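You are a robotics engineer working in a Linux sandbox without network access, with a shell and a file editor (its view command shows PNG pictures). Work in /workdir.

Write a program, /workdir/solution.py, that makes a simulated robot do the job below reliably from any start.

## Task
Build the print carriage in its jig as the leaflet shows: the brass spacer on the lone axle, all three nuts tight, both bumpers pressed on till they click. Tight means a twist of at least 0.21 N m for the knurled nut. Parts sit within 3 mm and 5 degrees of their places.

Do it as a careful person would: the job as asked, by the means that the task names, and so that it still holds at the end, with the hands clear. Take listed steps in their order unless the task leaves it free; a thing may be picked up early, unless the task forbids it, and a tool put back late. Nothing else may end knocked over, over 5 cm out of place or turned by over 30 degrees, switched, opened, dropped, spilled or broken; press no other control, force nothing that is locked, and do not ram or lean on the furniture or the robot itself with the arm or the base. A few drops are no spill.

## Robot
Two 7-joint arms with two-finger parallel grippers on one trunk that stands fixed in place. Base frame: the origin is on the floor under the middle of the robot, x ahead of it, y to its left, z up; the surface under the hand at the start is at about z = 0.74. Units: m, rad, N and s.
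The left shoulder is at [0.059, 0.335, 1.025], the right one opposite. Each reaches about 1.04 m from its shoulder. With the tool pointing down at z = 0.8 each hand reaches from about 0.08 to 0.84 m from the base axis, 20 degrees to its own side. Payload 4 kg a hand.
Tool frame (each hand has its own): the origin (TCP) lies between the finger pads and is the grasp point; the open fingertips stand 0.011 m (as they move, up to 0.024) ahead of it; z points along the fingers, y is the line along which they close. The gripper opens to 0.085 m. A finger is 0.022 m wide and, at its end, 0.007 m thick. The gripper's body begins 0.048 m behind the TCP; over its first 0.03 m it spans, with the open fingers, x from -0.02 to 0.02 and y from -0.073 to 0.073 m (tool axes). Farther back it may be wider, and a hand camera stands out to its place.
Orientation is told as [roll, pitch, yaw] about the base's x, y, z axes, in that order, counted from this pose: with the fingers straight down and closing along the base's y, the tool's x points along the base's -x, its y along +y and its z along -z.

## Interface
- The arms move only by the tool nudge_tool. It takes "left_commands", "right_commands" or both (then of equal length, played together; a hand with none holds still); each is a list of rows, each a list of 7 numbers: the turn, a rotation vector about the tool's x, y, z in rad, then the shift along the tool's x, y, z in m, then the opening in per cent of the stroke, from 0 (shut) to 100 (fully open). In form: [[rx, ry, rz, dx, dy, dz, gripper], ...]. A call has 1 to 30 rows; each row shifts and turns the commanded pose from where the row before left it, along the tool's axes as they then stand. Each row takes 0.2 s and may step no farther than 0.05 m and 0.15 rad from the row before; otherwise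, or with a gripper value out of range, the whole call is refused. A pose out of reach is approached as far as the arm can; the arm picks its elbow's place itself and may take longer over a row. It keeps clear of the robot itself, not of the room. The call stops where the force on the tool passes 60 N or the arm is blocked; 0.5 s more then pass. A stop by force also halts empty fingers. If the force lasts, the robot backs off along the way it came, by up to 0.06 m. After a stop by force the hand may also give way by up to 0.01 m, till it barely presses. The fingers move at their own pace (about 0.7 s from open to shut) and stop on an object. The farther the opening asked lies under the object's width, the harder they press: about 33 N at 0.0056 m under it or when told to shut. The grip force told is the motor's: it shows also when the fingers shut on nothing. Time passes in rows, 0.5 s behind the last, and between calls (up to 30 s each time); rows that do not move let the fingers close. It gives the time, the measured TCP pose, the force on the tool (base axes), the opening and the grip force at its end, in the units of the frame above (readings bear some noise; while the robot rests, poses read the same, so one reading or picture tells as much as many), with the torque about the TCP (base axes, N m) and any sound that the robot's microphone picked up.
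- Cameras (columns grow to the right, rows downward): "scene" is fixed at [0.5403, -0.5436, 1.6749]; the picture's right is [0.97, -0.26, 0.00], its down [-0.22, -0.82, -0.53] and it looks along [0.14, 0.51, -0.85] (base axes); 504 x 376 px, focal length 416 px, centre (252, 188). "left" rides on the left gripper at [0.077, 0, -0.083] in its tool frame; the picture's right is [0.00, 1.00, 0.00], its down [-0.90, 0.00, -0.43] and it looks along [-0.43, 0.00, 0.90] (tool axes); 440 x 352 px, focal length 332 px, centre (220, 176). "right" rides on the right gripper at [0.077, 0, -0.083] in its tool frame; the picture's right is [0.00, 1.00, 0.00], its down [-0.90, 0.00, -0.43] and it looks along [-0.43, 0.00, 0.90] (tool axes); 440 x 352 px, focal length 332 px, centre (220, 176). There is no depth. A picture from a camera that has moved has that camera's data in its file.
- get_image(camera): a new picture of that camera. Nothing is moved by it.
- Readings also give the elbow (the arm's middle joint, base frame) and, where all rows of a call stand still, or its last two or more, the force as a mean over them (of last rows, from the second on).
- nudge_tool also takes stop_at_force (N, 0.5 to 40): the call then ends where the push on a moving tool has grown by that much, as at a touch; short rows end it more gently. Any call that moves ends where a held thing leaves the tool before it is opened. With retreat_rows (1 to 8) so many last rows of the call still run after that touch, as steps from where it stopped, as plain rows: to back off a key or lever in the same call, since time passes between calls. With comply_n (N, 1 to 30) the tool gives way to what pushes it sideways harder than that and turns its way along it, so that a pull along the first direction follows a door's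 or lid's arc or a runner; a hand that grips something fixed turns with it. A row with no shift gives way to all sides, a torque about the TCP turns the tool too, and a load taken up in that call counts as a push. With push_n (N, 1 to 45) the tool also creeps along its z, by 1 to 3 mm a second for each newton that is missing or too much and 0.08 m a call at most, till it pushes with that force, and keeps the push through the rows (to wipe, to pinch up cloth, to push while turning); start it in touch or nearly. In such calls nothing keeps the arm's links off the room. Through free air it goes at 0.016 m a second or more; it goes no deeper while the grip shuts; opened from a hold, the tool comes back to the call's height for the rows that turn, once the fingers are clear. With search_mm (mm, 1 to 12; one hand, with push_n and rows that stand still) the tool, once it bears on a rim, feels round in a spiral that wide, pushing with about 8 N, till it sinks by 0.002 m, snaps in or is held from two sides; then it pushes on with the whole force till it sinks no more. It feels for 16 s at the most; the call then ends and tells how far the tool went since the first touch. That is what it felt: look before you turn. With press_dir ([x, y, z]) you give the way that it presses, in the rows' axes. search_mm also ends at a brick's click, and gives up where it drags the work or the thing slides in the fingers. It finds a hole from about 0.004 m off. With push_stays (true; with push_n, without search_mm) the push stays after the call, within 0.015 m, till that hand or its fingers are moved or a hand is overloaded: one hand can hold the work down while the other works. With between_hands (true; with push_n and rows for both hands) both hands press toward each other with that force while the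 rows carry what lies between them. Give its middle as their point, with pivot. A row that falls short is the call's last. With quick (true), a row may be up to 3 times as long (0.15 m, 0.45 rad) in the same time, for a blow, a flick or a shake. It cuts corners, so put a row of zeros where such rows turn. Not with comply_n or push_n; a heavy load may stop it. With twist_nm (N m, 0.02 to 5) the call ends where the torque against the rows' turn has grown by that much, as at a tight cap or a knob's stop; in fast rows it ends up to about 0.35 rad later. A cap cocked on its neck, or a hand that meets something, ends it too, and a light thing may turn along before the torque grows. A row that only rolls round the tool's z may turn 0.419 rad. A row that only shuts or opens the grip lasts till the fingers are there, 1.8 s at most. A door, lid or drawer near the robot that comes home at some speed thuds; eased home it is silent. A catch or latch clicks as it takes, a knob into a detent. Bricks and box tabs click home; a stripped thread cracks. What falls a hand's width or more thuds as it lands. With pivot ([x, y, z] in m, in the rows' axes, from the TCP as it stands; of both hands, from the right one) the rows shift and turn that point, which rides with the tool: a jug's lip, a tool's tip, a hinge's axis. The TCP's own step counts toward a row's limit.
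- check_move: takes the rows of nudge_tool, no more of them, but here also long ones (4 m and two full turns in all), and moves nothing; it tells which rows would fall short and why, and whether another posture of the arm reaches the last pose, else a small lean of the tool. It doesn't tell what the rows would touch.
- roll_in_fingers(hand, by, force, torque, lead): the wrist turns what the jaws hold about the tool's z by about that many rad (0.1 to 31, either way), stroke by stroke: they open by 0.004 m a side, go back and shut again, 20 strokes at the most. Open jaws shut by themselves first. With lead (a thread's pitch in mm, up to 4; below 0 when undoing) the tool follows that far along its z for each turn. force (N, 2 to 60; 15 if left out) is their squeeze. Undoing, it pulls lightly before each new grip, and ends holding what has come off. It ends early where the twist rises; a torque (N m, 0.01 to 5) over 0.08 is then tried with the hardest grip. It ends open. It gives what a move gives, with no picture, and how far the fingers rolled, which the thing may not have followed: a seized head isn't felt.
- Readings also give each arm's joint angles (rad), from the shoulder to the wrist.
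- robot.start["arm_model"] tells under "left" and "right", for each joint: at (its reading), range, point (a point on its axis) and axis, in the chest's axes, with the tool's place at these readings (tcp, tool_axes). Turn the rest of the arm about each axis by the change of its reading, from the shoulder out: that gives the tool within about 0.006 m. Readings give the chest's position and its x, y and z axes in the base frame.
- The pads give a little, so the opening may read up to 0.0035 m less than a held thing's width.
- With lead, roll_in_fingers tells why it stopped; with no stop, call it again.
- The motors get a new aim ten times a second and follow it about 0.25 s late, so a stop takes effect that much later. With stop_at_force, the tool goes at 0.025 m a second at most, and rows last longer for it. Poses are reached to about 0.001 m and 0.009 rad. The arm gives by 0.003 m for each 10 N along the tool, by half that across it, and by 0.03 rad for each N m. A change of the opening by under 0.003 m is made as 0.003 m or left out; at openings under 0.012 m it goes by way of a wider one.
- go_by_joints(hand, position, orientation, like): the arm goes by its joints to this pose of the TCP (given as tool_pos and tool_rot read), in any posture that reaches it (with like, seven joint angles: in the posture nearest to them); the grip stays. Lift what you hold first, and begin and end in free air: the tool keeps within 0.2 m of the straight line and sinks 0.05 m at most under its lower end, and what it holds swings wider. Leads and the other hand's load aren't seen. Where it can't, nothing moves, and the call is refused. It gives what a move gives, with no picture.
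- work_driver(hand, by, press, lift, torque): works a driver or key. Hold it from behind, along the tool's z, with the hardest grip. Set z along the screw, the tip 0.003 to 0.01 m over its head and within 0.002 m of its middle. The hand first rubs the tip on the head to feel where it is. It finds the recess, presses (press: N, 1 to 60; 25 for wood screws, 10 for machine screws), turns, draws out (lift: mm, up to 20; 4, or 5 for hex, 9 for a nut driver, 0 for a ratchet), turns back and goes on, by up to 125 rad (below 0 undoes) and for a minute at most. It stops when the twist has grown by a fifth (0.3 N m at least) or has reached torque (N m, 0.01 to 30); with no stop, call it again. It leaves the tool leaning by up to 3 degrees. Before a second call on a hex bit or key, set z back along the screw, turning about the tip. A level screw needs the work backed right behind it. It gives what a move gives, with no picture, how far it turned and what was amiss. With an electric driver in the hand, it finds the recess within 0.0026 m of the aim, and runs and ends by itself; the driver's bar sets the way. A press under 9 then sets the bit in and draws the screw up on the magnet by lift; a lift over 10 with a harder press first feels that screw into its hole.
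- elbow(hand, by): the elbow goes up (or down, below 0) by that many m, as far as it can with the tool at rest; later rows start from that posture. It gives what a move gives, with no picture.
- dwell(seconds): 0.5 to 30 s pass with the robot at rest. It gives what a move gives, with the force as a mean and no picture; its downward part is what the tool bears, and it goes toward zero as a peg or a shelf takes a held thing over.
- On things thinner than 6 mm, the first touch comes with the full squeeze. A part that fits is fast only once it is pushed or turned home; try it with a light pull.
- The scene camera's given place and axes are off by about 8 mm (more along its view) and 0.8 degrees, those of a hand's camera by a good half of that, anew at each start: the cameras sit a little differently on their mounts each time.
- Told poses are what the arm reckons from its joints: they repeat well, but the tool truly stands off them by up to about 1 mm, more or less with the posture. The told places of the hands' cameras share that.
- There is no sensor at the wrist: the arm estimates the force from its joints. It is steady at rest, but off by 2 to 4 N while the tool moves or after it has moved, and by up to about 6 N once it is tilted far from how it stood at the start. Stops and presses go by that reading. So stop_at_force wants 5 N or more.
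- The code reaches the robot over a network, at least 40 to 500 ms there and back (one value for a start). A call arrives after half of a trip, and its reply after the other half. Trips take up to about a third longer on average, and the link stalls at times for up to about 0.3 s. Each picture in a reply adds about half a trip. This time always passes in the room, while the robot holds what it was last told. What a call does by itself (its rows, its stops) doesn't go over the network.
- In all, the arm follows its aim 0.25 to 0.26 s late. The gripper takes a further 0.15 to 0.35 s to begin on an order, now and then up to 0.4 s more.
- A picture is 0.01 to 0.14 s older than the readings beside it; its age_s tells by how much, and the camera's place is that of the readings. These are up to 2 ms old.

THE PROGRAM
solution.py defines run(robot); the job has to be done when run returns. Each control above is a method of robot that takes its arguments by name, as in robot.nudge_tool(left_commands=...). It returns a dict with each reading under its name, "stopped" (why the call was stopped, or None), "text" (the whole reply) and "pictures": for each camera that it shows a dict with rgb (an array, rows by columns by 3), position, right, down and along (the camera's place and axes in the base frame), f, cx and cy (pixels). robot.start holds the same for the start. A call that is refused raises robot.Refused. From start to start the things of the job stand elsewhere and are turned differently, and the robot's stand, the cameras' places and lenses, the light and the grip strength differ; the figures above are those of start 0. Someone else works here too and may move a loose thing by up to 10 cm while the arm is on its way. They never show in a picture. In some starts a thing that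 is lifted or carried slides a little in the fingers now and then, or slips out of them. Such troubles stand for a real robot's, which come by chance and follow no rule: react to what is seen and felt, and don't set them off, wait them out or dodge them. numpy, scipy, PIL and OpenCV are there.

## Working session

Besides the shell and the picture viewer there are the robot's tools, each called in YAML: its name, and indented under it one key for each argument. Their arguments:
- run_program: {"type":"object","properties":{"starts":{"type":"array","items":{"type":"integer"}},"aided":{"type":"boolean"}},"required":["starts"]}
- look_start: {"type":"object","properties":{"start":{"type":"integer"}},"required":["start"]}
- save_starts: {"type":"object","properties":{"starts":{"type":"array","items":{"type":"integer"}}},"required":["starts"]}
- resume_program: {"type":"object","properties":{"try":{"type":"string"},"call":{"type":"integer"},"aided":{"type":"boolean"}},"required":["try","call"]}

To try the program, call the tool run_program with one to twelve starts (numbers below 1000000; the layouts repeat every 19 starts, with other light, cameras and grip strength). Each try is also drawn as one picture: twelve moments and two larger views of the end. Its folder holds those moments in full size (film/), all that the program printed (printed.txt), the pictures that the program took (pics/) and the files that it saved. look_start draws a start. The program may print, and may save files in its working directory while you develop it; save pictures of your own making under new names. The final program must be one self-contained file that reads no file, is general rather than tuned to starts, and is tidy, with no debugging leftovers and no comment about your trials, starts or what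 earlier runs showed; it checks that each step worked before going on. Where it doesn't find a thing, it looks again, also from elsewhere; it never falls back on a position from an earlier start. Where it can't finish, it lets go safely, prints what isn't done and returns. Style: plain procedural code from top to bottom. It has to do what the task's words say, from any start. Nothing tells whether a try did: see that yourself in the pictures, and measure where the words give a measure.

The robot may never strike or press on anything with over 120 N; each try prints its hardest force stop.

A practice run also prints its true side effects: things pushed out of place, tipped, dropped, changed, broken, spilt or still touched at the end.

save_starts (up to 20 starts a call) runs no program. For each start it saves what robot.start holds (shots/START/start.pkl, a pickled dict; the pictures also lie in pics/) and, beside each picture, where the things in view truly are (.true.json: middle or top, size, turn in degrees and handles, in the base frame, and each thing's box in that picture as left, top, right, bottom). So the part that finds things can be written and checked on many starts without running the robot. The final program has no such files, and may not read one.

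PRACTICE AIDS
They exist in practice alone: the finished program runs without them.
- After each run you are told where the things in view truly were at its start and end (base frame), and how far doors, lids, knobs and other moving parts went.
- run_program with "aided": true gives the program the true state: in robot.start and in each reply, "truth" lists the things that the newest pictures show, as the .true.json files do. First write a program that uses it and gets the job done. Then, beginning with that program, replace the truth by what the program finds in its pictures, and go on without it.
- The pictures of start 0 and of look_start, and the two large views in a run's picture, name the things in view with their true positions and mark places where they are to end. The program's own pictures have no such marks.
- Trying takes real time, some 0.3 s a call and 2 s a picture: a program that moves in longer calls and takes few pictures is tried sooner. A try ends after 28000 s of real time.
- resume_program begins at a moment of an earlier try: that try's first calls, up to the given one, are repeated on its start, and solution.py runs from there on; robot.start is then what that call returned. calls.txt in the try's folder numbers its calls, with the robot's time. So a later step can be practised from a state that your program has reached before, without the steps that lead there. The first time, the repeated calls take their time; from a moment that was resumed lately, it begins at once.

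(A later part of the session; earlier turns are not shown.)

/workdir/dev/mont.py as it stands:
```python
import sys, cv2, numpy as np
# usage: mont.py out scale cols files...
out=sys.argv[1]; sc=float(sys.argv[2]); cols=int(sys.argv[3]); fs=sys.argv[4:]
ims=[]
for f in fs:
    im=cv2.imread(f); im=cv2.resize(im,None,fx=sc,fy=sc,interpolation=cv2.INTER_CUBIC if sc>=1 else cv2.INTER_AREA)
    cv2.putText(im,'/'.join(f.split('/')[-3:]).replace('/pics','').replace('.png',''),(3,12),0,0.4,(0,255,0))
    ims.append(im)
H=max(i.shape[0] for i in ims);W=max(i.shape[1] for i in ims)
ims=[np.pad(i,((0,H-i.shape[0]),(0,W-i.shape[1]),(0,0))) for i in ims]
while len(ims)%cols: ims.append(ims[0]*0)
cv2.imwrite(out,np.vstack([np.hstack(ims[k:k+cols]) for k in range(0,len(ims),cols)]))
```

View /workdir/dev/a.png

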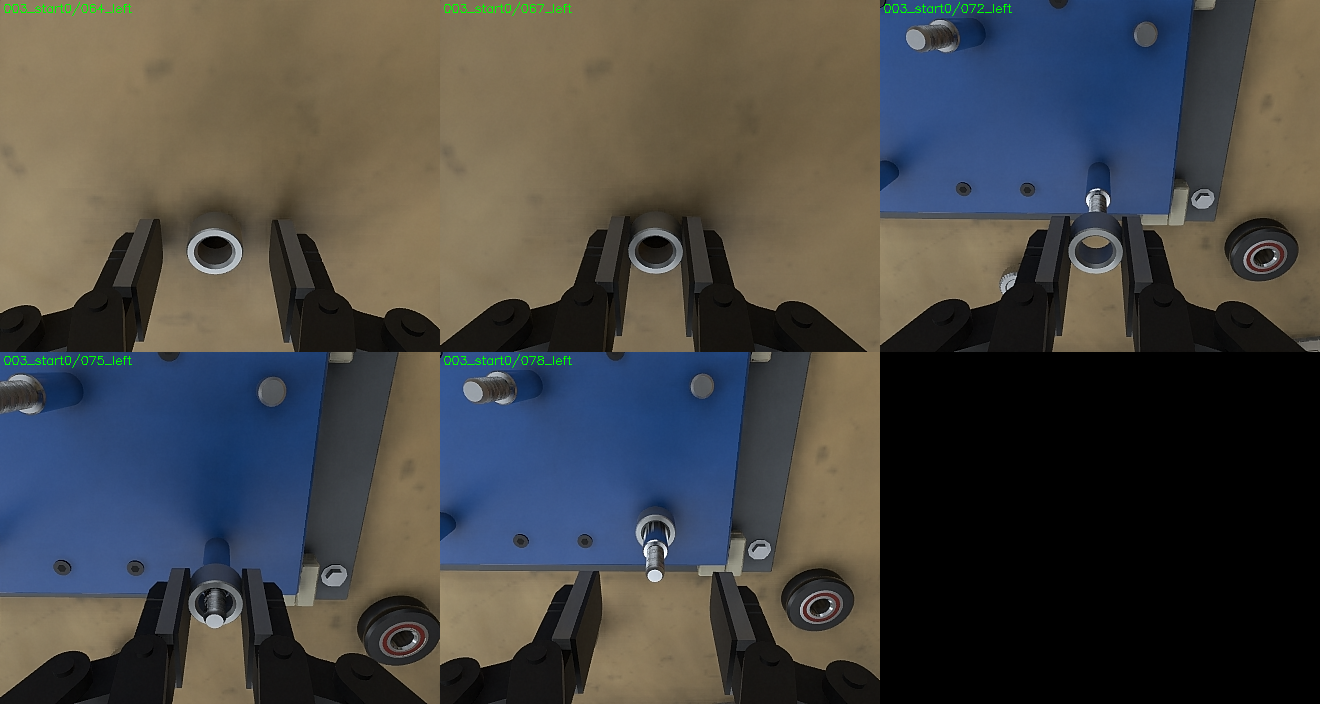

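```bash
cd /workdir
cat > dev/base.py <<'E'
import numpy as np, cv2, pickle, time
from scipy.spatial.transform import Rotation as Rot
R0 = np.diag([-1.0, 1.0, -1.0])
S = {}
CMD = {}
def rot(rpy): return Rot.from_euler('xyz', rpy).as_matrix() @ R0
def pose(h): return np.array(S['r'][h+'_tool_pos']), rot(S['r'][h+'_tool_rot'])
def init(robot):
    S['r']=robot.start; S['robot']=robot
    for h in ('left','right'): CMD[h]=pose(h)
def rows_to(p0,Ra,p1,Rb,g,step=0.04,turn=0.14):
    rv = Rot.from_matrix(Ra.T@Rb).as_rotvec()
    n = int(max(1,np.ceil(np.linalg.norm(p1-p0)/step),np.ceil(np.linalg.norm(rv)/turn)))
    out=[];R=Ra
    for i in range(n):
        out.append([*map(float,rv/n),*map(float,R.T@(p1-p0)/n),g]); R=R@Rot.from_rotvec(rv/n).as_matrix()
    return out
def show(tag,h,r):
    extra=[l for l in r['text'].split('\n') if not l.startswith(('left','right','clock','chest'))]
    print(tag,h,r[h+'_tool_pos'],r[h+'_tool_rot'],'F',r[h+'_wrist_force'],r[h+'_moment'],'w',r[h+'_width'],r[h+'_grip_force'],r['clock'],extra)
def call(name,tag=None,h=None,**k):
    r=getattr(S['robot'],name)(**k)
    if 'left_tool_pos' in r: S['r']=r
    if tag: show(tag,h or k.get('hand'),r); CMD[h or k.get('hand')]=pose(h or k.get('hand'))
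    return r
def go(h,p,rpy=(0,0,0),g=100,step=0.04,tag=None,**k):
    p0,Ra=CMD[h]
    r=call('nudge_tool',**{h+'_commands':rows_to(p0,Ra,np.array(p,float),rot(rpy),g,step)},**k)
    CMD[h]=(np.array(p,float),rot(rpy))
    if r['stopped']: CMD[h]=pose(h)
    if tag or r['stopped']: show(tag,h,r)
    return r
def still(h,g,n=1,tag=None,**k):
    r=call('nudge_tool',**{h+'_commands':[[0]*6+[g]]*n},**k)
    if k: CMD[h]=pose(h)
    if tag: show(tag,h,r)
    return r
def snap(h,near=None):
    r=call('get_image',camera=h)
    if near is not None and 'truth' in r: print('   truth',[(t['name'],t['centre'],t['yaw'],t['tilt']) for t in r['truth'] if np.hypot(*(np.array(t['centre'][:2])-near[:2]))<0.03 and 'plate' not in t['name']])
    return r
E
cat dev/base.py > solution.py; cat >> solution.py <<'E'
def ahead(w): return float(np.interp(w,[0,.021,.03,.044,.051,.085],[.024,.024,.0236,.022,.0206,.0107]))
def pick(h,xy,w,yaw=0,lift=0.002):
    g=(w+0.02)/0.085*100
    go(h,[*pose(h)[0][:2],0.88],g=g)
    go(h,[*xy,0.88],(0,0,yaw),g=g)
    go(h,[*xy,0.80],(0,0,yaw),g=g)
    go(h,[*xy,0.74+lift+ahead(w)],(0,0,yaw),g=g,step=0.01)
    still(h,0,tag='close')
    go(h,[*xy,0.88],(0,0,yaw),g=0)
    return lift+ahead(w)
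def run(robot):
    init(robot)
    C=np.array([.64,-.02]); A=[C+[-.035,0],C+[.035,.058],C+[.035,-.058]]; P=[C+[-.035,.078],C+[-.035,-.078]]
    go('right',[0.45,-0.35,1.0])
    h='left'
    for xy,w,yaw,a,off in (([.624,.396],.023,np.radians(-21+0),A[0],[0,0]),([.598,.277],.021,0,A[1],[.0015,0]),([.483,.271],.021,0,A[2],[0,.0035]),
                        ([.748,.269],.044,0,A[0],[0,0]),([.475,.174],.044,0,A[1],[-.0015,0]),([.739,.147],.044,0,A[2],[.003,.002])):
        d=pick(h,xy,w,yaw)
        go(h,[*(a+off),0.88],g=0)
        go(h,[*(a+off),0.815+d+0.004],g=0,step=0.01,tag='over')
        snap(h,a)
        still(h,0,2,'push',push_n=12,search_mm=4); snap(h,a)
        g=(w+0.012)/0.085*100
        still(h,g); go(h,[*pose(h)[0][:2],0.86],g=g); snap(h,a)
    go(h,[0.5,0.35,0.95])
    h='right'
    for xy,a,f in (([.456,-.119],P[0],20),([.506,-.061],P[1],45)):
        w=.023
        d=pick(h,xy,w,lift=0.005)
        go(h,[*a,0.88],g=0)
        go(h,[*a,0.776+d+0.004],g=0,step=0.01,tag='over')
        snap(h,a)
        still(h,0,2,'push',push_n=f,search_mm=4); snap(h,a)
        g=(w+0.012)/0.085*100
        still(h,g); go(h,[*pose(h)[0][:2],0.86],g=g); snap(h,a)
    go(h,[.615,-.295,.92]); snap(h)
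    go(h,[.615,-.295,.86],(0,0,0.6)); snap(h)
    go(h,[.615,-.295,.86],(0,0,-0.6)); snap(h)
    print('\n'*3000)
E
```

```text
(no output)
```

run_program:
  starts: [0]
  aided: true

```text
start 0: the program ran to its end; ended at 194 s after 120 calls; force stops 0; side effects: none; picture: runs/004_start0/film.png
truly, at the start (base frame, m): round wheel spacer middle [0.598, 0.277, 0.746], turned -155.0 degrees; guide wheel middle [0.748, 0.269, 0.747], turned 178.0 degrees; round wheel spacer middle [0.483, 0.271, 0.746], turned -159.0 degrees; guide wheel middle [0.475, 0.174, 0.747], turned -142.0 degrees; hex wheel spacer middle [0.624, 0.396, 0.746], turned -141.0 degrees; guide wheel middle [0.739, 0.147, 0.747], turned 34.0 degrees; wheel yoke middle [0.615, -0.295, 0.745], turned 50.0 degrees; knurled nut middle [0.766, -0.017, 0.749], turned 80.0 degrees; knurled nut middle [0.533, 0.017, 0.749], turned -54.0 degrees; knurled nut middle [0.876, -0.289, 0.749], turned 56.0 degrees; end bumper middle [0.456, -0.119, 0.75], turned -20.0 degrees; end bumper middle [0.506, -0.061, 0.75], turned -159.0 degrees; carriage plate middle [0.64, -0.02, 0.783], turned -90.0 degrees
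truly, at the end (base frame, m): guide wheel middle [0.604, -0.02, 0.783], turned 178.0 degrees; round wheel spacer middle [0.664, -0.053, 0.77], turned -171.0 degrees; guide wheel middle [0.674, 0.038, 0.783], turned -121.0 degrees; guide wheel middle [0.699, -0.008, 0.771], turned 34.0 degrees; wheel yoke middle [0.615, -0.295, 0.745], turned 50.0 degrees; knurled nut middle [0.766, -0.017, 0.749], turned 80.0 degrees; knurled nut middle [0.533, 0.017, 0.749], turned -54.0 degrees; knurled nut middle [0.876, -0.289, 0.749], turned 56.0 degrees; end bumper middle [0.604, 0.058, 0.774], turned -18.0 degrees; carriage plate middle [0.64, -0.02, 0.783], turned -90.0 degrees; cam roller middle [0.977, -0.536, 0.768], turned -115.0 degrees
```

```bash
cd /workdir; R=$(ls -d runs/* | tail -1); grep . $R/printed.txt | cut -c1-420;  python3 dev/mont.py dev/a.png 0.7 6 $(ls $R/pics/*_left.png | tail -n +2 | sed -n '1,2p;10,11p;16,18p') $(ls $R/pics/*_right.png | tail -n +2); tail -3 $R/calls.txt
```

```text
close left [0.6238, 0.3963, 0.7661] [0.002, 0.003, -0.363] F [-0.9, 1.3, 3.0] [-0.23, -0.14, 0.04] w 0.0229 32.9 8.9 []
over left [0.6055, -0.019, 0.8445] [-0.002, 0.002, -0.002] F [-1.1, -0.1, 1.3] [-0.08, -0.27, -0.09] w 0.0229 32.7 14.5 []
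   truth [('hex wheel spacer', [0.607, -0.019, 0.825], -120.0, 0)]
push left [0.6035, -0.0195, 0.7901] [-0.002, 0.0, -0.002] F [-2.6, -0.2, 2.5] [0.09, -0.28, 0.03] w 0.0229 32.8 19.6 ['the left tool went since the first touch: [-0.0005, 0.0006, -0.0296]', 'stopped in row 2 (left hand): it sank and bears again, or is held from two sides; the commanded pose is now the measured one']
   truth [('hex wheel spacer', [0.604, -0.019, 0.77], -120.0, 0)]
   truth [('hex wheel spacer', [0.604, -0.019, 0.77], -120.0, 0)]
close left [0.5979, 0.2768, 0.7655] [-0.002, 0.0, -0.002] F [-2.0, 1.5, 1.2] [-0.17, -0.29, -0.01] w 0.0207 32.5 29.1 []
over left [0.6764, 0.0385, 0.8445] [-0.002, 0.0, -0.002] F [-1.2, 0.3, 2.2] [0.0, -0.18, 0.06] w 0.0207 32.6 33.8 []
   truth [('round wheel spacer', [0.676, 0.039, 0.825], -155.0, 0)]
push left [0.6744, 0.0376, 0.7888] [0.001, -0.005, 0.002] F [-0.4, 1.7, 1.1] [-0.29, -0.22, -0.07] w 0.0204 32.8 40.4 ['the left tool went since the first touch: [-0.0014, -0.0001, -0.0307]', 'stopped in row 2 (left hand): it sank and bears again, or is held from two sides; the commanded pose is now the measured one']
   truth [('round wheel spacer', [0.674, 0.038, 0.77], -160.0, 0)]
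   truth [('round wheel spacer', [0.674, 0.038, 0.77], -160.0, 0)]
close left [0.4832, 0.2707, 0.7654] [0.003, 0.0, 0.002] F [-0.8, -1.0, 0.5] [0.16, -0.41, -0.03] w 0.0207 32.9 50.2 []
over left [0.6647, -0.0574, 0.844] [0.0, -0.003, 0.0] F [-0.8, 0.6, 2.1] [-0.08, -0.35, -0.15] w 0.0204 32.9 56.0 []
   truth [('round wheel spacer', [0.665, -0.057, 0.826], -162.0, 0)]
push left [0.6632, -0.0549, 0.8127] [-0.021, -0.014, -0.004] F [-1.3, -0.3, 1.3] [0.01, -0.37, 0.08] w 0.0204 32.6 61.0 ['the left tool went since the first touch: [-0.0014, 0.0024, -0.0204]', 'stopped in row 2 (left hand): it sank and bears again, or is held from two sides; the commanded pose is now the measured one']
   truth [('round wheel spacer', [0.664, -0.055, 0.794], -163.0, 2)]
   truth [('round wheel spacer', [0.664, -0.054, 0.77], -171.0, 0)]
close left [0.7469, 0.2691, 0.7648] [0.005, 0.0, 0.005] F [-0.9, -0.1, 0.8] [-0.03, -0.34, -0.03] w 0.044 32.8 71.7 []
over left [0.6052, -0.0201, 0.8422] [0.005, 0.0, 0.005] F [0.0, 0.1, 1.6] [-0.06, -0.22, -0.15] w 0.044 32.7 76.6 []
   truth [('guide wheel', [0.606, -0.02, 0.825], 178.0, 0), ('hex wheel spacer', [0.605, -0.02, 0.77], -120.0, 0)]
push left [0.6023, -0.0195, 0.8008] [0.002, -0.017, 0.005] F [-1.4, 0.6, 0.0] [-0.16, -0.45, -0.06] w 0.044 32.7 86.4 ['the left tool went since the first touch: [-0.0019, 0.0014, -0.0001]', 'stopped in row 2 (left hand): it sank and bears again, or is held from two sides; the commanded pose is now the measured one']
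   truth [('guide wheel', [0.604, -0.019, 0.783], 178.0, 0), ('hex wheel spacer', [0.604, -0.019, 0.77], -120.0, 0)]
   truth [('guide wheel', [0.604, -0.019, 0.783], 178.0, 0), ('hex wheel spacer', [0.604, -0.019, 0.77], -120.0, 0)]
close left [0.4748, 0.1741, 0.7635] [-0.002, 0.0, -0.004] F [0.5, -0.4, 1.7] [0.12, 0.01, 0.11] w 0.0437 32.4 96.2 []
over left [0.6737, 0.0386, 0.8425] [-0.002, 0.0, -0.004] F [-1.5, -0.1, 1.7] [-0.02, -0.32, 0.04] w 0.0437 32.1 100.7 []
   truth [('round wheel spacer', [0.673, 0.038, 0.77], -160.0, 0), ('guide wheel', [0.674, 0.039, 0.827], -142.0, 0)]
push left [0.6729, 0.0381, 0.7995] [-0.005, -0.021, 0.003] F [1.4, -0.1, 0.8] [-0.05, -0.04, -0.19] w 0.0437 32.2 112.3 ['the left tool went since the first touch: [-0.0013, -0.0001, -0.0001]', 'stopped in row 2 (left hand): it sank and bears again, or is held from two sides; the commanded pose is now the measured one']
   truth [('round wheel spacer', [0.673, 0.038, 0.77], -160.0, 0), ('guide wheel', [0.673, 0.038, 0.784], -142.0, 0)]
   truth [('round wheel spacer', [0.673, 0.038, 0.77], -160.0, 0), ('guide wheel', [0.673, 0.038, 0.783], -142.0, 0)]
close left [0.7389, 0.1471, 0.7638] [0.002, -0.002, 0.005] F [-1.3, 0.0, 3.5] [0.05, -0.48, -0.05] w 0.0433 32.4 121.6 []
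over left [0.6968, -0.0021, 0.8429] [-0.003, -0.002, 0.004] F [-1.1, 1.5, 1.2] [-0.23, -0.3, 0.12] w 0.0433 32.2 127.4 []
   truth [('round wheel spacer', [0.664, -0.053, 0.77], -171.0, 0)]
push left [0.6989, -0.0083, 0.7877] [0.006, 0.002, 0.014] F [-0.1, -0.8, 2.6] [0.03, -0.25, -0.04] w 0.0433 32.3 138.4 ['the left tool went since the first touch: [0.0011, -0.0064, -0.0249]', 'stopped in row 2 (left hand): it sank and bears again, or is held from two sides; the commanded pose is now the measured one']
   truth [('round wheel spacer', [0.664, -0.053, 0.77], -171.0, 0)]
   truth [('round wheel spacer', [0.664, -0.053, 0.77], -171.0, 0)]
close right [0.4563, -0.1193, 0.769] [0.0, 0.003, -0.002] F [-0.3, 0.5, 0.3] [-0.15, -0.21, 0.1] w 0.02 32.7 153.2 []
over right [0.6054, 0.0585, 0.8074] [0.0, 0.002, -0.002] F [0.1, 0.8, 0.5] [-0.13, -0.12, 0.05] w 0.0218 33.2 158.7 []
   truth [('end bumper', [0.605, 0.059, 0.788], -19.0, 0)]
push right [0.6038, 0.0578, 0.7933] [0.002, 0.007, -0.005] F [0.0, 0.9, 1.7] [-0.03, 0.01, -0.12] w 0.0226 32.6 163.2 ['the right tool went since the first touch: [-0.0015, -0.0004, -0.01]', 'heard: snap', 'stopped in row 2 (right hand): it sank and bears again, or is held from two sides; the commanded pose is now the measured one']
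   truth [('end bumper', [0.604, 0.058, 0.774], -18.0, 0)]
   truth [('end bumper', [0.604, 0.058, 0.774], -18.0, 0)]
close right [0.5064, -0.062, 0.7683] [0.0, -0.003, 0.005] F [-0.9, 1.0, 0.9] [-0.11, -0.18, 0.05] w 0.02 32.4 174.0 []
over right [0.6051, -0.0985, 0.8087] [0.0, -0.004, 0.005] F [-2.4, 1.1, -0.5] [-0.18, -0.48, 0.09] w 0.0218 33.1 178.6 []
   truth [('end bumper', [0.605, -0.098, 0.79], -161.0, 0)]
push right [0.6046, -0.0986, 0.7883] [-0.004, -0.002, 0.008] F [-3.0, 0.4, 3.2] [-0.2, -0.28, 0.08] w 0.0226 32.8 183.3 ['the right tool went since the first touch: [-0.0005, -0.0002, -0.0133]', 'heard: snap', 'stopped in row 2 (right hand): it sank and bears again, or is held from two sides; the commanded pose is now the measured one']
   truth [('end bumper', [0.604, -0.098, 0.774], -163.0, 0)]
   truth [('end bumper', [0.604, -0.098, 0.774], -163.0, 0)]
118 191.2 s get_image
119 193.7 s nudge_tool
120 193.7 s get_image
```

View /workdir/dev/a.png

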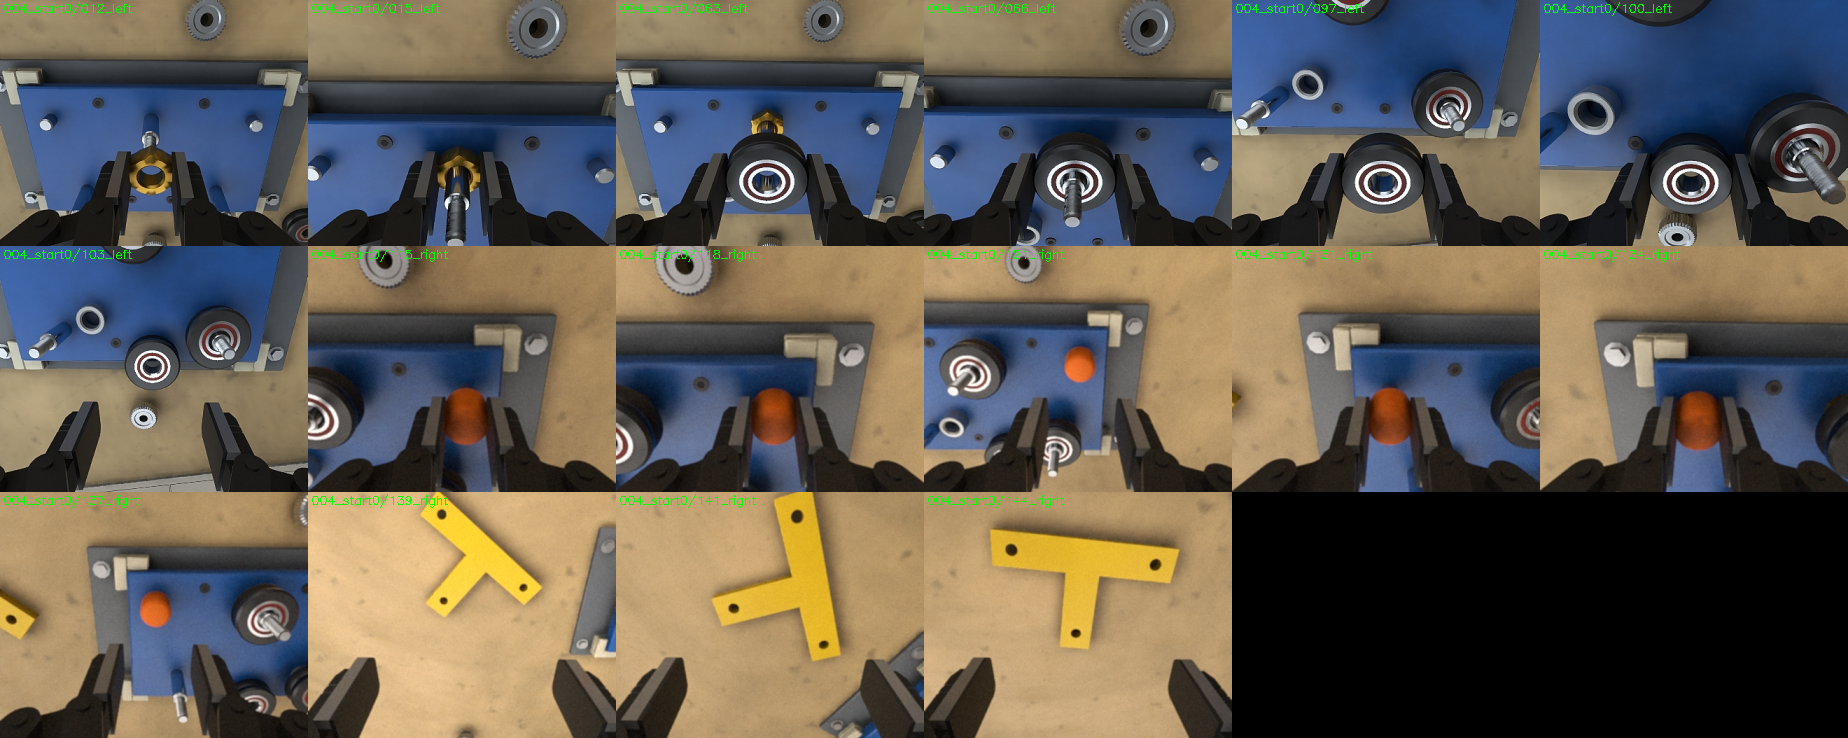

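```bash
cd /workdir
cat dev/base.py > solution.py; cat >> solution.py <<'E'
def ahead(w): return float(np.interp(w,[0,.021,.03,.044,.051,.085],[.024,.024,.0236,.022,.0206,.0107]))
def pick(h,xy,w,yaw=0,lift=0.002):
    g=(w+0.02)/0.085*100
    go(h,[*pose(h)[0][:2],0.88],g=g)
    go(h,[*xy,0.88],(0,0,yaw),g=g)
    go(h,[*xy,0.80],(0,0,yaw),g=g)
    go(h,[*xy,0.74+lift+ahead(w)],(0,0,yaw),g=g,step=0.01)
    still(h,0,tag='close')
    go(h,[*xy,0.88],(0,0,yaw),g=0)
    return lift+ahead(w)
def run(robot):
    init(robot)
    T=robot.start['truth']
    of=lambda n:[t for t in T if t['name']==n]
    C=np.array(of('carriage plate')[0]['centre'][:2]); A=[C+[-.035,0],C+[.035,.058],C+[.035,-.058]]; P=[C+[-.035,.078],C+[-.035,-.078]]
    go('right',[0.45,-0.35,1.0])
    h='left'
    for t,a,w in zip(of('hex wheel spacer')+of('round wheel spacer')+of('guide wheel'),A+A,(.023,.021,.021,.044,.044,.044)):
        yaw=np.radians((t['yaw']+30)%60-30) if w==.023 else 0
        d=pick(h,t['centre'][:2],w,yaw)
        go(h,[*a,0.88],g=0)
        go(h,[*a,0.815+d+0.004],g=0,step=0.01)
        still(h,0,2,'push',push_n=12,search_mm=4)
        g=(w+0.012)/0.085*100
        still(h,g); go(h,[*pose(h)[0][:2],0.86],g=g)
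    go(h,[0.45,0.4,0.95])
    h='right'
    y=of('wheel yoke')[0]; yaw=np.radians((y['yaw']+90+90)%180-90); flip=abs((y['yaw']+90+180)%360-180)>90
    stem=np.radians(y['yaw']-90); u=np.array([np.cos(stem),np.sin(stem)])
    print('yoke',y,yaw,flip)
    d=pick(h,np.array(y['centre'][:2])-0.003*u,.03,yaw)
    snap(h)
    py=np.pi*0.999 if flip else 0
    go(h,[*(C+[.003,0]),0.88],(0,0,py),g=0,tag='hi')
    go(h,[*(C+[.003,0]),0.815+d+0.004],(0,0,py),g=0,step=0.01,tag='over'); snap(h,C)
    still(h,0,2,'push',push_n=12,search_mm=4); snap(h,C)
    still(h,50); go(h,[*pose(h)[0][:2],0.88],(0,0,py),g=50); snap(h,C)
    go(h,[*pose(h)[0][:2],0.88],(0,0,py/2),g=50)
    t=of('knurled nut')[0]
    d=pick(h,t['centre'][:2],.028,0,0.005); a=A[0]
    go(h,[*a,0.88],g=0)
    go(h,[*a,0.815+d+0.004],g=0,step=0.01,tag='over'); snap(h,a)
    still(h,0,2,'push',push_n=8,search_mm=3); snap(h,a)
    for i in range(4):
        call('roll_in_fingers',tag='roll',hand=h,by=31,lead=1.25,torque=0.3); snap(h,a)
    print('\n'*3000)
E
```

```text
(no output)
```

run_program:
  starts: [2]
  aided: true

```text
start 2: the program ran to its end; ended at 249 s after 103 calls; force stops 0; side effects: carriage plate is still touched; picture: runs/005_start2/film.png
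truly, at the start (base frame, m): round wheel spacer middle [0.293, 0.2, 0.746], turned -144.0 degrees; guide wheel middle [0.618, 0.315, 0.747], turned 17.0 degrees; round wheel spacer middle [0.403, 0.347, 0.746], turned -66.0 degrees; guide wheel middle [0.32, 0.068, 0.747], turned -80.0 degrees; hex wheel spacer middle [0.369, 0.297, 0.746], turned 107.0 degrees; guide wheel middle [0.461, 0.253, 0.747], turned 140.0 degrees; wheel yoke middle [0.61, -0.16, 0.745], turned 75.0 degrees; knurled nut middle [0.64, -0.018, 0.749], turned 102.0 degrees; knurled nut middle [0.307, -0.01, 0.749], turned -16.0 degrees; knurled nut middle [0.343, -0.184, 0.749], turned -27.0 degrees; end bumper middle [0.407, -0.28, 0.75], turned -56.0 degrees; end bumper middle [0.375, -0.132, 0.75], turned 0.0 degrees; carriage plate middle [0.49, 0.08, 0.783], turned -90.0 degrees
truly, at the end (base frame, m): guide wheel middle [0.454, 0.08, 0.783], turned 25.0 degrees; round wheel spacer middle [0.524, 0.022, 0.77], turned -71.0 degrees; guide wheel middle [0.524, 0.138, 0.783], turned -79.0 degrees; hex wheel spacer middle [0.454, 0.08, 0.77], turned 120.0 degrees; guide wheel middle [0.525, 0.022, 0.783], turned 140.0 degrees; wheel yoke middle [0.488, 0.08, 0.8], turned -89.0 degrees; knurled nut middle [0.64, -0.018, 0.749], turned 102.0 degrees; knurled nut middle [0.307, -0.01, 0.749], turned -16.0 degrees; knurled nut middle [0.343, -0.184, 0.749], turned -27.0 degrees; end bumper middle [0.407, -0.28, 0.75], turned -56.0 degrees; end bumper middle [0.375, -0.132, 0.75], turned 0.0 degrees; carriage plate middle [0.49, 0.08, 0.783], turned -90.0 degrees; leaflet middle [0.837, 0.058, 0.873], turned -86.0 degrees
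```

```bash
cd /workdir; R=$(ls -d runs/* | tail -1); grep . $R/printed.txt | grep -v ^close | cut -c1-520;  python3 dev/mont.py dev/a.png 0.8 5 $(ls $R/pics/*_right.png | tail -n +2); tail -16 $R/calls.txt
```

```text
push left [0.454, 0.0785, 0.789] [0.007, -0.007, 0.002] F [8.4, 9.1, 5.5] [0.03, 0.51, 0.09] w 0.0229 30.8 36.4 ['the left tool went since the first touch: [-0.0009, -0.001, -0.0005]']
push left [0.5175, 0.1372, 0.788] [0.0, 0.0, -0.002] F [-0.5, 1.6, 2.0] [-0.22, -0.07, 0.01] w 0.0204 30.8 59.5 ['the left tool went since the first touch: [-0.0016, 0.0049, -0.051]', 'stopped in row 2 (left hand): it sank and bears again, or is held from two sides; the commanded pose is now the measured one']
push left [0.5232, 0.021, 0.7884] [0.005, -0.017, 0.039] F [12.9, 6.9, 7.1] [0.14, 0.25, -0.09] w 0.0204 30.6 96.7 ['the left tool went since the first touch: [-0.002, -0.001, -0.0018]']
push left [0.4481, 0.0767, 0.8171] [0.009, 0.009, -0.009] F [1.2, 1.1, -1.6] [-0.06, 0.39, 0.01] w 0.0437 30.3 118.9 ['the left tool went since the first touch: [0.0014, 0.0023, -0.0202]', 'stopped in row 2 (left hand): it sank and bears again, or is held from two sides; the commanded pose is now the measured one']
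push left [0.5242, 0.1379, 0.7998] [0.001, 0.004, -0.002] F [-0.7, -0.4, 1.9] [0.12, 0.1, 0.06] w 0.0433 30.6 139.2 ['the left tool went since the first touch: [-0.0001, 0.0003, -0.0174]', 'stopped in row 2 (left hand): it sank and bears again, or is held from two sides; the commanded pose is now the measured one']
push left [0.5241, 0.022, 0.8004] [0.002, -0.002, -0.003] F [0.9, 0.3, -0.4] [-0.02, 0.46, 0.04] w 0.0437 30.3 159.6 ['the left tool went since the first touch: [-0.0002, 0.0005, -0.0175]', 'stopped in row 2 (left hand): it sank and bears again, or is held from two sides; the commanded pose is now the measured one']
yoke {'name': 'wheel yoke', 'centre': [0.61, -0.16, 0.745], 'size': [0.148, 0.1, 0.01], 'yaw': 75.0, 'tilt': 0, 'foot_top_z': [0.74, 0.75]} -0.2617993877991494 True
hi right [0.4904, 0.0806, 0.8791] [0.0, -0.004, 3.138] F [2.0, -1.3, 0.0] [0.23, 0.23, 0.04] w 0.0281 30.3 181.9 []
over right [0.4908, 0.0808, 0.8441] [-0.002, -0.004, -3.142] F [0.4, 0.3, 0.8] [-0.13, 0.1, 0.08] w 0.0281 30.3 183.5 []
   truth [('wheel yoke', [0.488, 0.08, 0.824], -90.0, 0)]
push right [0.4915, 0.0799, 0.8184] [-0.011, -0.004, -3.107] F [-0.3, 8.8, 7.6] [-0.48, 0.38, -0.55] w 0.0281 31.2 202.7 ['the right tool went since the first touch: [0.0001, -0.001, -0.0018]']
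   truth [('wheel yoke', [0.488, 0.08, 0.8], -89.0, 0)]
   truth [('wheel yoke', [0.488, 0.08, 0.8], -89.0, 0)]
over right [0.4226, 0.0847, 0.8399] [-0.011, 0.004, 0.096] F [2.7, 0.6, 2.3] [-0.16, 0.49, 0.13] w 0.0 22.7 227.5 []
   truth [('guide wheel', [0.454, 0.079, 0.783], 25.0, 0), ('hex wheel spacer', [0.454, 0.079, 0.77], 121.0, 0)]
push right [0.4161, 0.0886, 0.7872] [-0.01, -0.005, 0.098] F [1.2, 1.1, 2.1] [-0.24, 0.13, 0.12] w 0.0 22.7 237.2 ['the right tool went since the first touch: [-0.0058, 0.0031, -0.0263]', 'stopped in row 2 (right hand): it sank and bears again, or is held from two sides; the commanded pose is now the measured one']
   truth [('guide wheel', [0.454, 0.08, 0.783], 25.0, 0), ('hex wheel spacer', [0.454, 0.08, 0.77], 120.0, 0)]
roll right [0.4162, 0.0888, 0.7873] [-0.009, -0.005, 0.098] F [1.1, 1.4, 1.3] [-0.22, 0.15, 0.13] w 0.0 22.9 240.0 ['fingers rolled: 0.0', 'strokes: 0', 'stopped: the jaws are shut, and hold nothing']
   truth [('guide wheel', [0.454, 0.08, 0.783], 25.0, 0), ('hex wheel spacer', [0.454, 0.08, 0.77], 120.0, 0)]
roll right [0.4162, 0.0888, 0.7873] [-0.009, -0.005, 0.098] F [1.0, 1.3, 1.3] [-0.23, 0.16, 0.17] w 0.0 23.3 242.8 ['fingers rolled: 0.0', 'strokes: 0', 'stopped: the jaws are shut, and hold nothing']
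   truth [('guide wheel', [0.454, 0.08, 0.783], 25.0, 0), ('hex wheel spacer', [0.454, 0.08, 0.77], 120.0, 0)]
roll right [0.4162, 0.0888, 0.7873] [-0.009, -0.005, 0.098] F [1.0, 1.3, 1.3] [-0.24, 0.14, 0.12] w 0.0 23.3 245.5 ['fingers rolled: 0.0', 'strokes: 0', 'stopped: the jaws are shut, and hold nothing']
   truth [('guide wheel', [0.454, 0.08, 0.783], 25.0, 0), ('hex wheel spacer', [0.454, 0.08, 0.77], 120.0, 0)]
roll right [0.4162, 0.0888, 0.7873] [-0.009, -0.005, 0.098] F [0.9, 1.3, 1.2] [-0.23, 0.12, 0.14] w 0.0 23.0 248.3 ['fingers rolled: 0.0', 'strokes: 0', 'stopped: the jaws are shut, and hold nothing']
   truth [('guide wheel', [0.454, 0.08, 0.783], 25.0, 0), ('hex wheel spacer', [0.454, 0.08, 0.77], 120.0, 0)]
88 218.9 s nudge_tool
89 220.9 s nudge_tool
90 223.0 s nudge_tool
91 225.8 s nudge_tool
92 227.5 s nudge_tool
93 227.8 s get_image
94 237.2 s nudge_tool
95 237.6 s get_image
96 240.0 s roll_in_fingers
97 240.3 s get_image
98 242.8 s roll_in_fingers
99 243.1 s get_image
100 245.5 s roll_in_fingers
101 245.8 s get_image
102 248.3 s roll_in_fingers
103 248.6 s get_image
```

View /workdir/dev/a.png

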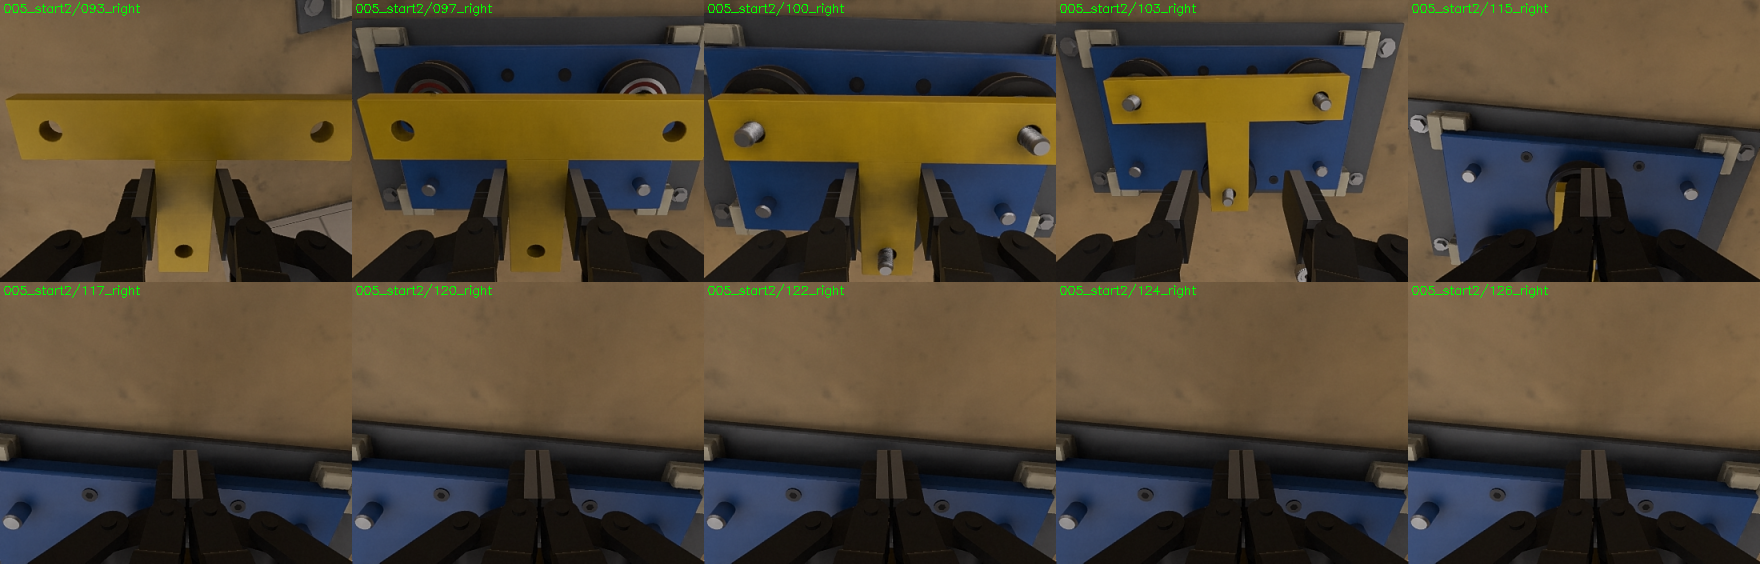

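```bash
cd /workdir
sed -n '78,88p' runs/005_start2/calls.txt
cat dev/base.py > solution.py; cat >> solution.py <<'E'
def ahead(w): return float(np.interp(w,[0,.021,.03,.044,.051,.085],[.024,.024,.0236,.022,.0206,.0107]))
def goc(h,p,rpy=(0,0,0),g=100,**k):
    for i in range(3):
        r=go(h,p,rpy,g,**k)
        q,R=pose(h)
        if np.linalg.norm(q-p)<0.0018 and Rot.from_matrix(R.T@rot(rpy)).magnitude()<0.015: return
        show('off',h,r); CMD[h]=pose(h)
def pick(h,xy,w,yaw=0,lift=0.002):
    g=(w+0.02)/0.085*100
    goc(h,[*pose(h)[0][:2],0.88],g=g)
    goc(h,[*xy,0.88],(0,0,yaw),g=g)
    goc(h,[*xy,0.80],(0,0,yaw),g=g)
    go(h,[*xy,0.74+lift+ahead(w)],(0,0,yaw),g=g,step=0.01)
    still(h,0,tag='close')
    go(h,[*xy,0.88],(0,0,yaw),g=0)
    return lift+ahead(w)
def run(robot):
    init(robot)
    C=np.array([.49,.08]); A=[C+[-.035,0],C+[.035,.058],C+[.035,-.058]]
    h='right'
    print(robot.start['text'])
    call('go_by_joints',tag='gbj',hand=h,position=[.49,.08,.9],orientation=[0,0,3.14],like=robot.start['right_joint angles'])
    call('go_by_joints',tag='gbj',hand=h,position=[.49,.08,.9],orientation=[0,0,3.14],like=S['r']['right_joint angles'])
    call('go_by_joints',tag='gbj',hand=h,position=[.49,.0,.92],orientation=[0,0,0],like=[-0.499, 0.386, -1.243, 1.513, 0.368, 1.504, 2.4]); print(S['r']['text'])
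    for xy,a,yaw,force in (([.64,-.018],A[0],0,15),([.307,-.01],A[2],0,30)):
        d=pick(h,xy,.028,0,0.005)
        goc(h,[*a,0.88],g=0)
        go(h,[*a,0.815+d+0.004],g=0,step=0.01,tag='over'); snap(h,a)
        go(h,[*a,0.815+d-0.015],g=0,step=0.002,tag='down',stop_at_force=6); snap(h,a)
        for i in range(4):
            r=call('roll_in_fingers',tag='roll',hand=h,by=31,lead=1.25,torque=0.3,force=force); snap(h,a)
            print(r['right_joint angles'])
            if r['stopped']: break
        still(h,50)
        go(h,[*a,0.88],(0,0,S['r']['right_tool_rot'][2]),g=50); snap(h,a)
    print('\n'*3000)
E
```

```text
78 183.8 s get_image
79 202.7 s nudge_tool
80 203.1 s get_image
81 205.6 s nudge_tool
82 206.8 s nudge_tool
83 207.1 s get_image
84 210.4 s nudge_tool
85 214.3 s nudge_tool
86 216.1 s nudge_tool
87 217.3 s nudge_tool
88 218.9 s nudge_tool
```

resume_program:
  try: "005_start2"
  call: 82
  aided: true

```text
start 2: the program ran to its end; ended at 625 s after 45 calls; force stops 0; side effects: none; picture: runs/006_start2/film.png
truly, at the start (base frame, m): round wheel spacer middle [0.293, 0.2, 0.746], turned -144.0 degrees; guide wheel middle [0.618, 0.315, 0.747], turned 17.0 degrees; round wheel spacer middle [0.403, 0.347, 0.746], turned -66.0 degrees; guide wheel middle [0.32, 0.068, 0.747], turned -80.0 degrees; hex wheel spacer middle [0.369, 0.297, 0.746], turned 107.0 degrees; guide wheel middle [0.461, 0.253, 0.747], turned 140.0 degrees; wheel yoke middle [0.61, -0.16, 0.745], turned 75.0 degrees; knurled nut middle [0.64, -0.018, 0.749], turned 102.0 degrees; knurled nut middle [0.307, -0.01, 0.749], turned -16.0 degrees; knurled nut middle [0.343, -0.184, 0.749], turned -27.0 degrees; end bumper middle [0.407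, -0.28, 0.75], turned -56.0 degrees; end bumper middle [0.375, -0.132, 0.75], turned 0.0 degrees; carriage plate middle [0.49, 0.08, 0.783], turned -90.0 degrees
truly, at the end (base frame, m): guide wheel middle [0.454, 0.081, 0.783], turned 24.0 degrees; round wheel spacer middle [0.523, 0.022, 0.77], turned -71.0 degrees; guide wheel middle [0.524, 0.138, 0.783], turned -80.0 degrees; hex wheel spacer middle [0.454, 0.081, 0.77], turned 120.0 degrees; guide wheel middle [0.524, 0.022, 0.783], turned 140.0 degrees; wheel yoke middle [0.489, 0.08, 0.8], turned -90.0 degrees; knurled nut middle [0.454, 0.08, 0.814], turned 93.0 degrees; knurled nut middle [0.524, 0.022, 0.814], turned -28.0 degrees; knurled nut middle [0.343, -0.184, 0.749], turned -27.0 degrees; end bumper middle [0.407, -0.28, 0.75], turned -56.0 degrees; end bumper middle [0.375, -0.132, 0.75], turned 0.0 degrees; carriage plate middle [0.49, 0.08, 0.783], turned -90.0 degrees; leaflet middle [0.837, 0.058, 0.873], turned -86.0 degrees
```

```bash
cd /workdir; R=$(ls -d runs/* | tail -1); grep . $R/printed.txt | grep -v '^left\|^chest' | cut -c1-420;  python3 dev/mont.py dev/a.png 0.7 6 $(ls $R/pics/*_right.png | tail -n 12)
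```

```text
clock: 206.8
right_tool_pos: [0.4935, 0.0731, 0.8753]
right_tool_rot: [0.009, 0.002, -3.133]
right_wrist_force: [2.6, -0.3, 0.5]
right_moment: [-0.16, 0.29, -0.07]
right_width: 0.0425
right_grip_force: 0.0
right_joint angles: [0.859, 0.817, 0.222, 1.183, -0.168, 1.162, -0.63]
right_elbow: [0.2651, -0.0998, 1.312]
right joints allow a turn about the tool's z of: [2.793, -4.189]
gbj right [0.4903, 0.0798, 0.9] [0.0, 0.002, 3.141] F [3.2, 0.0, 0.4] [-0.12, 0.52, -0.14] w 0.0425 0.1 208.0 []
gbj right [0.4899, 0.08, 0.9005] [0.0, 0.002, 3.141] F [3.5, 0.3, 0.4] [-0.19, 0.49, -0.08] w 0.0425 0.1 209.0 []
gbj right [0.4902, -0.0004, 0.9201] [-0.002, 0.0, -0.002] F [1.6, -0.5, 1.0] [-0.05, 0.2, -0.14] w 0.0425 0.0 217.2 []
clock: 217.2
right_tool_pos: [0.4902, -0.0004, 0.9201]
right_tool_rot: [-0.002, 0.0, -0.002]
right_wrist_force: [1.6, -0.5, 1.0]
right_moment: [-0.05, 0.2, -0.14]
right_width: 0.0425
right_grip_force: 0.0
right_joint angles: [0.117, 0.969, -1.211, 1.316, 0.894, 1.435, 1.869]
right_elbow: [0.4019, -0.2989, 1.2679]
close right [0.6398, -0.0169, 0.7693] [0.002, -0.002, 0.0] F [3.4, -0.1, 2.7] [0.01, 0.46, -0.06] w 0.0274 30.6 224.4 []
over right [0.4553, 0.081, 0.8487] [0.002, -0.002, 0.0] F [1.8, -0.2, 0.4] [-0.1, 0.14, -0.15] w 0.0274 30.7 231.0 []
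   truth [('guide wheel', [0.454, 0.079, 0.783], 25.0, 0), ('hex wheel spacer', [0.454, 0.079, 0.77], 121.0, 0), ('knurled nut', [0.455, 0.081, 0.828], 102.0, 0)]
down right [0.4544, 0.0803, 0.8418] [0.0, -0.002, 0.0] F [1.5, 0.3, 1.0] [-0.11, 0.28, 0.06] w 0.0266 30.7 233.6 ["stopped in row 7 (right hand): the force on the tool changed by as much as was asked; the commanded pose now lies on the row's line, as far along as the tool got"]
   truth [('guide wheel', [0.455, 0.08, 0.783], 24.0, 0), ('hex wheel spacer', [0.455, 0.08, 0.77], 120.0, 0), ('knurled nut', [0.454, 0.08, 0.821], 105.0, 0)]
roll right [0.4533, 0.0803, 0.8389] [-0.008, 0.005, 0.876] F [1.9, -0.8, 0.3] [-0.03, 0.33, 0.03] w 0.0411 0.0 300.6 ['fingers rolled: 17.977', 'strokes: 6']
   truth [('guide wheel', [0.455, 0.08, 0.783], 24.0, 0), ('hex wheel spacer', [0.455, 0.08, 0.77], 120.0, 0), ('knurled nut', [0.454, 0.08, 0.818], 155.0, 0)]
[1.091, 0.848, 0.536, 1.342, -0.438, 1.073, -2.761]
roll right [0.4539, 0.0808, 0.8362] [0.0, 0.011, 0.705] F [1.6, -1.0, 1.0] [0.06, 0.27, -0.09] w 0.0411 0.1 361.1 ['fingers rolled: 12.741', 'strokes: 5']
   truth [('guide wheel', [0.455, 0.08, 0.783], 24.0, 0), ('hex wheel spacer', [0.455, 0.08, 0.77], 120.0, 0), ('knurled nut', [0.454, 0.08, 0.815], 146.0, 0)]
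[1.119, 0.873, 0.613, 1.333, -0.515, 1.107, -2.878]
roll right [0.4537, 0.0805, 0.8355] [0.007, -0.004, -2.3] F [2.4, 0.4, 1.5] [-0.17, 0.36, -0.04] w 0.0411 0.1 412.1 ['fingers rolled: 6.964', 'strokes: 5', 'stopped: the twist at the wrist rose to the torque asked for']
   truth [('guide wheel', [0.455, 0.08, 0.783], 24.0, 0), ('hex wheel spacer', [0.455, 0.08, 0.77], 120.0, 0), ('knurled nut', [0.454, 0.08, 0.814], 93.0, 0)]
[0.703, 0.824, -0.195, 1.323, 0.176, 1.014, -0.091]
   truth [('guide wheel', [0.455, 0.08, 0.783], 24.0, 0), ('hex wheel spacer', [0.455, 0.08, 0.77], 120.0, 0), ('knurled nut', [0.454, 0.08, 0.814], 93.0, 0)]
off right [0.455, 0.0794, 0.8783] [-0.002, -0.002, 0.003] F [2.0, 1.3, 2.0] [-0.34, 0.29, -0.04] w 0.0485 0.0 420.2 []
off right [0.3063, -0.0094, 0.8816] [0.002, -0.002, 0.0] F [2.7, 0.2, 1.0] [-0.06, 0.48, 0.02] w 0.0485 0.1 423.0 []
close right [0.3073, -0.0096, 0.768] [0.0, 0.002, 0.0] F [0.9, 0.8, 1.7] [-0.23, 0.19, 0.11] w 0.0274 30.4 429.2 []
over right [0.5248, 0.0215, 0.8461] [0.0, 0.004, 0.002] F [2.9, -0.6, 0.9] [-0.04, 0.51, 0.08] w 0.0274 30.7 434.7 []
   truth [('round wheel spacer', [0.524, 0.022, 0.77], -71.0, 0), ('guide wheel', [0.525, 0.022, 0.783], 140.0, 0), ('knurled nut', [0.525, 0.021, 0.827], -16.0, 0)]
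down right [0.5247, 0.0221, 0.8402] [0.0, 0.002, 0.002] F [1.0, 0.8, 2.7] [-0.19, 0.22, 0.11] w 0.0266 30.8 437.0 ["stopped in row 6 (right hand): the force on the tool changed by as much as was asked; the commanded pose now lies on the row's line, as far along as the tool got"]
   truth [('round wheel spacer', [0.524, 0.021, 0.77], -71.0, 0), ('guide wheel', [0.525, 0.022, 0.783], 140.0, 0), ('knurled nut', [0.524, 0.022, 0.821], -16.0, 0)]
roll right [0.5229, 0.0224, 0.8364] [-0.007, -0.012, 0.869] F [2.0, 0.1, 0.8] [-0.05, 0.41, 0.02] w 0.0411 0.0 504.8 ['fingers rolled: 17.977', 'strokes: 6']
   truth [('round wheel spacer', [0.523, 0.022, 0.77], -71.0, 0), ('guide wheel', [0.524, 0.022, 0.783], 140.0, 0), ('knurled nut', [0.524, 0.022, 0.818], 34.0, 0)]
[0.948, 0.876, 0.583, 1.309, -0.496, 1.086, -2.581]
roll right [0.5228, 0.0229, 0.8328] [-0.011, -0.002, 0.52] F [1.2, -0.3, -0.6] [-0.05, 0.27, 0.12] w 0.0411 0.0 566.9 ['fingers rolled: 12.915', 'strokes: 5']
   truth [('round wheel spacer', [0.523, 0.022, 0.77], -71.0, 0), ('guide wheel', [0.524, 0.023, 0.783], 140.0, 0), ('knurled nut', [0.524, 0.022, 0.815], 15.0, 0)]
[0.986, 0.908, 0.667, 1.295, -0.56, 1.122, -2.894]
roll right [0.5231, 0.0231, 0.8315] [0.009, -0.002, -2.332] F [2.1, -0.1, -1.1] [-0.11, 0.43, 0.05] w 0.0411 0.0 621.1 ['fingers rolled: 6.946', 'strokes: 5', 'stopped: the twist at the wrist rose to the torque asked for']
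   truth [('round wheel spacer', [0.523, 0.022, 0.77], -71.0, 0), ('guide wheel', [0.524, 0.022, 0.783], 140.0, 0), ('knurled nut', [0.524, 0.022, 0.814], -28.0, 0)]
[0.56, 0.853, -0.182, 1.272, 0.171, 1.03, 0.04]
   truth [('round wheel spacer', [0.523, 0.022, 0.77], -71.0, 0), ('guide wheel', [0.524, 0.022, 0.783], 140.0, 0), ('knurled nut', [0.524, 0.022, 0.814], -28.0, 0)]
```

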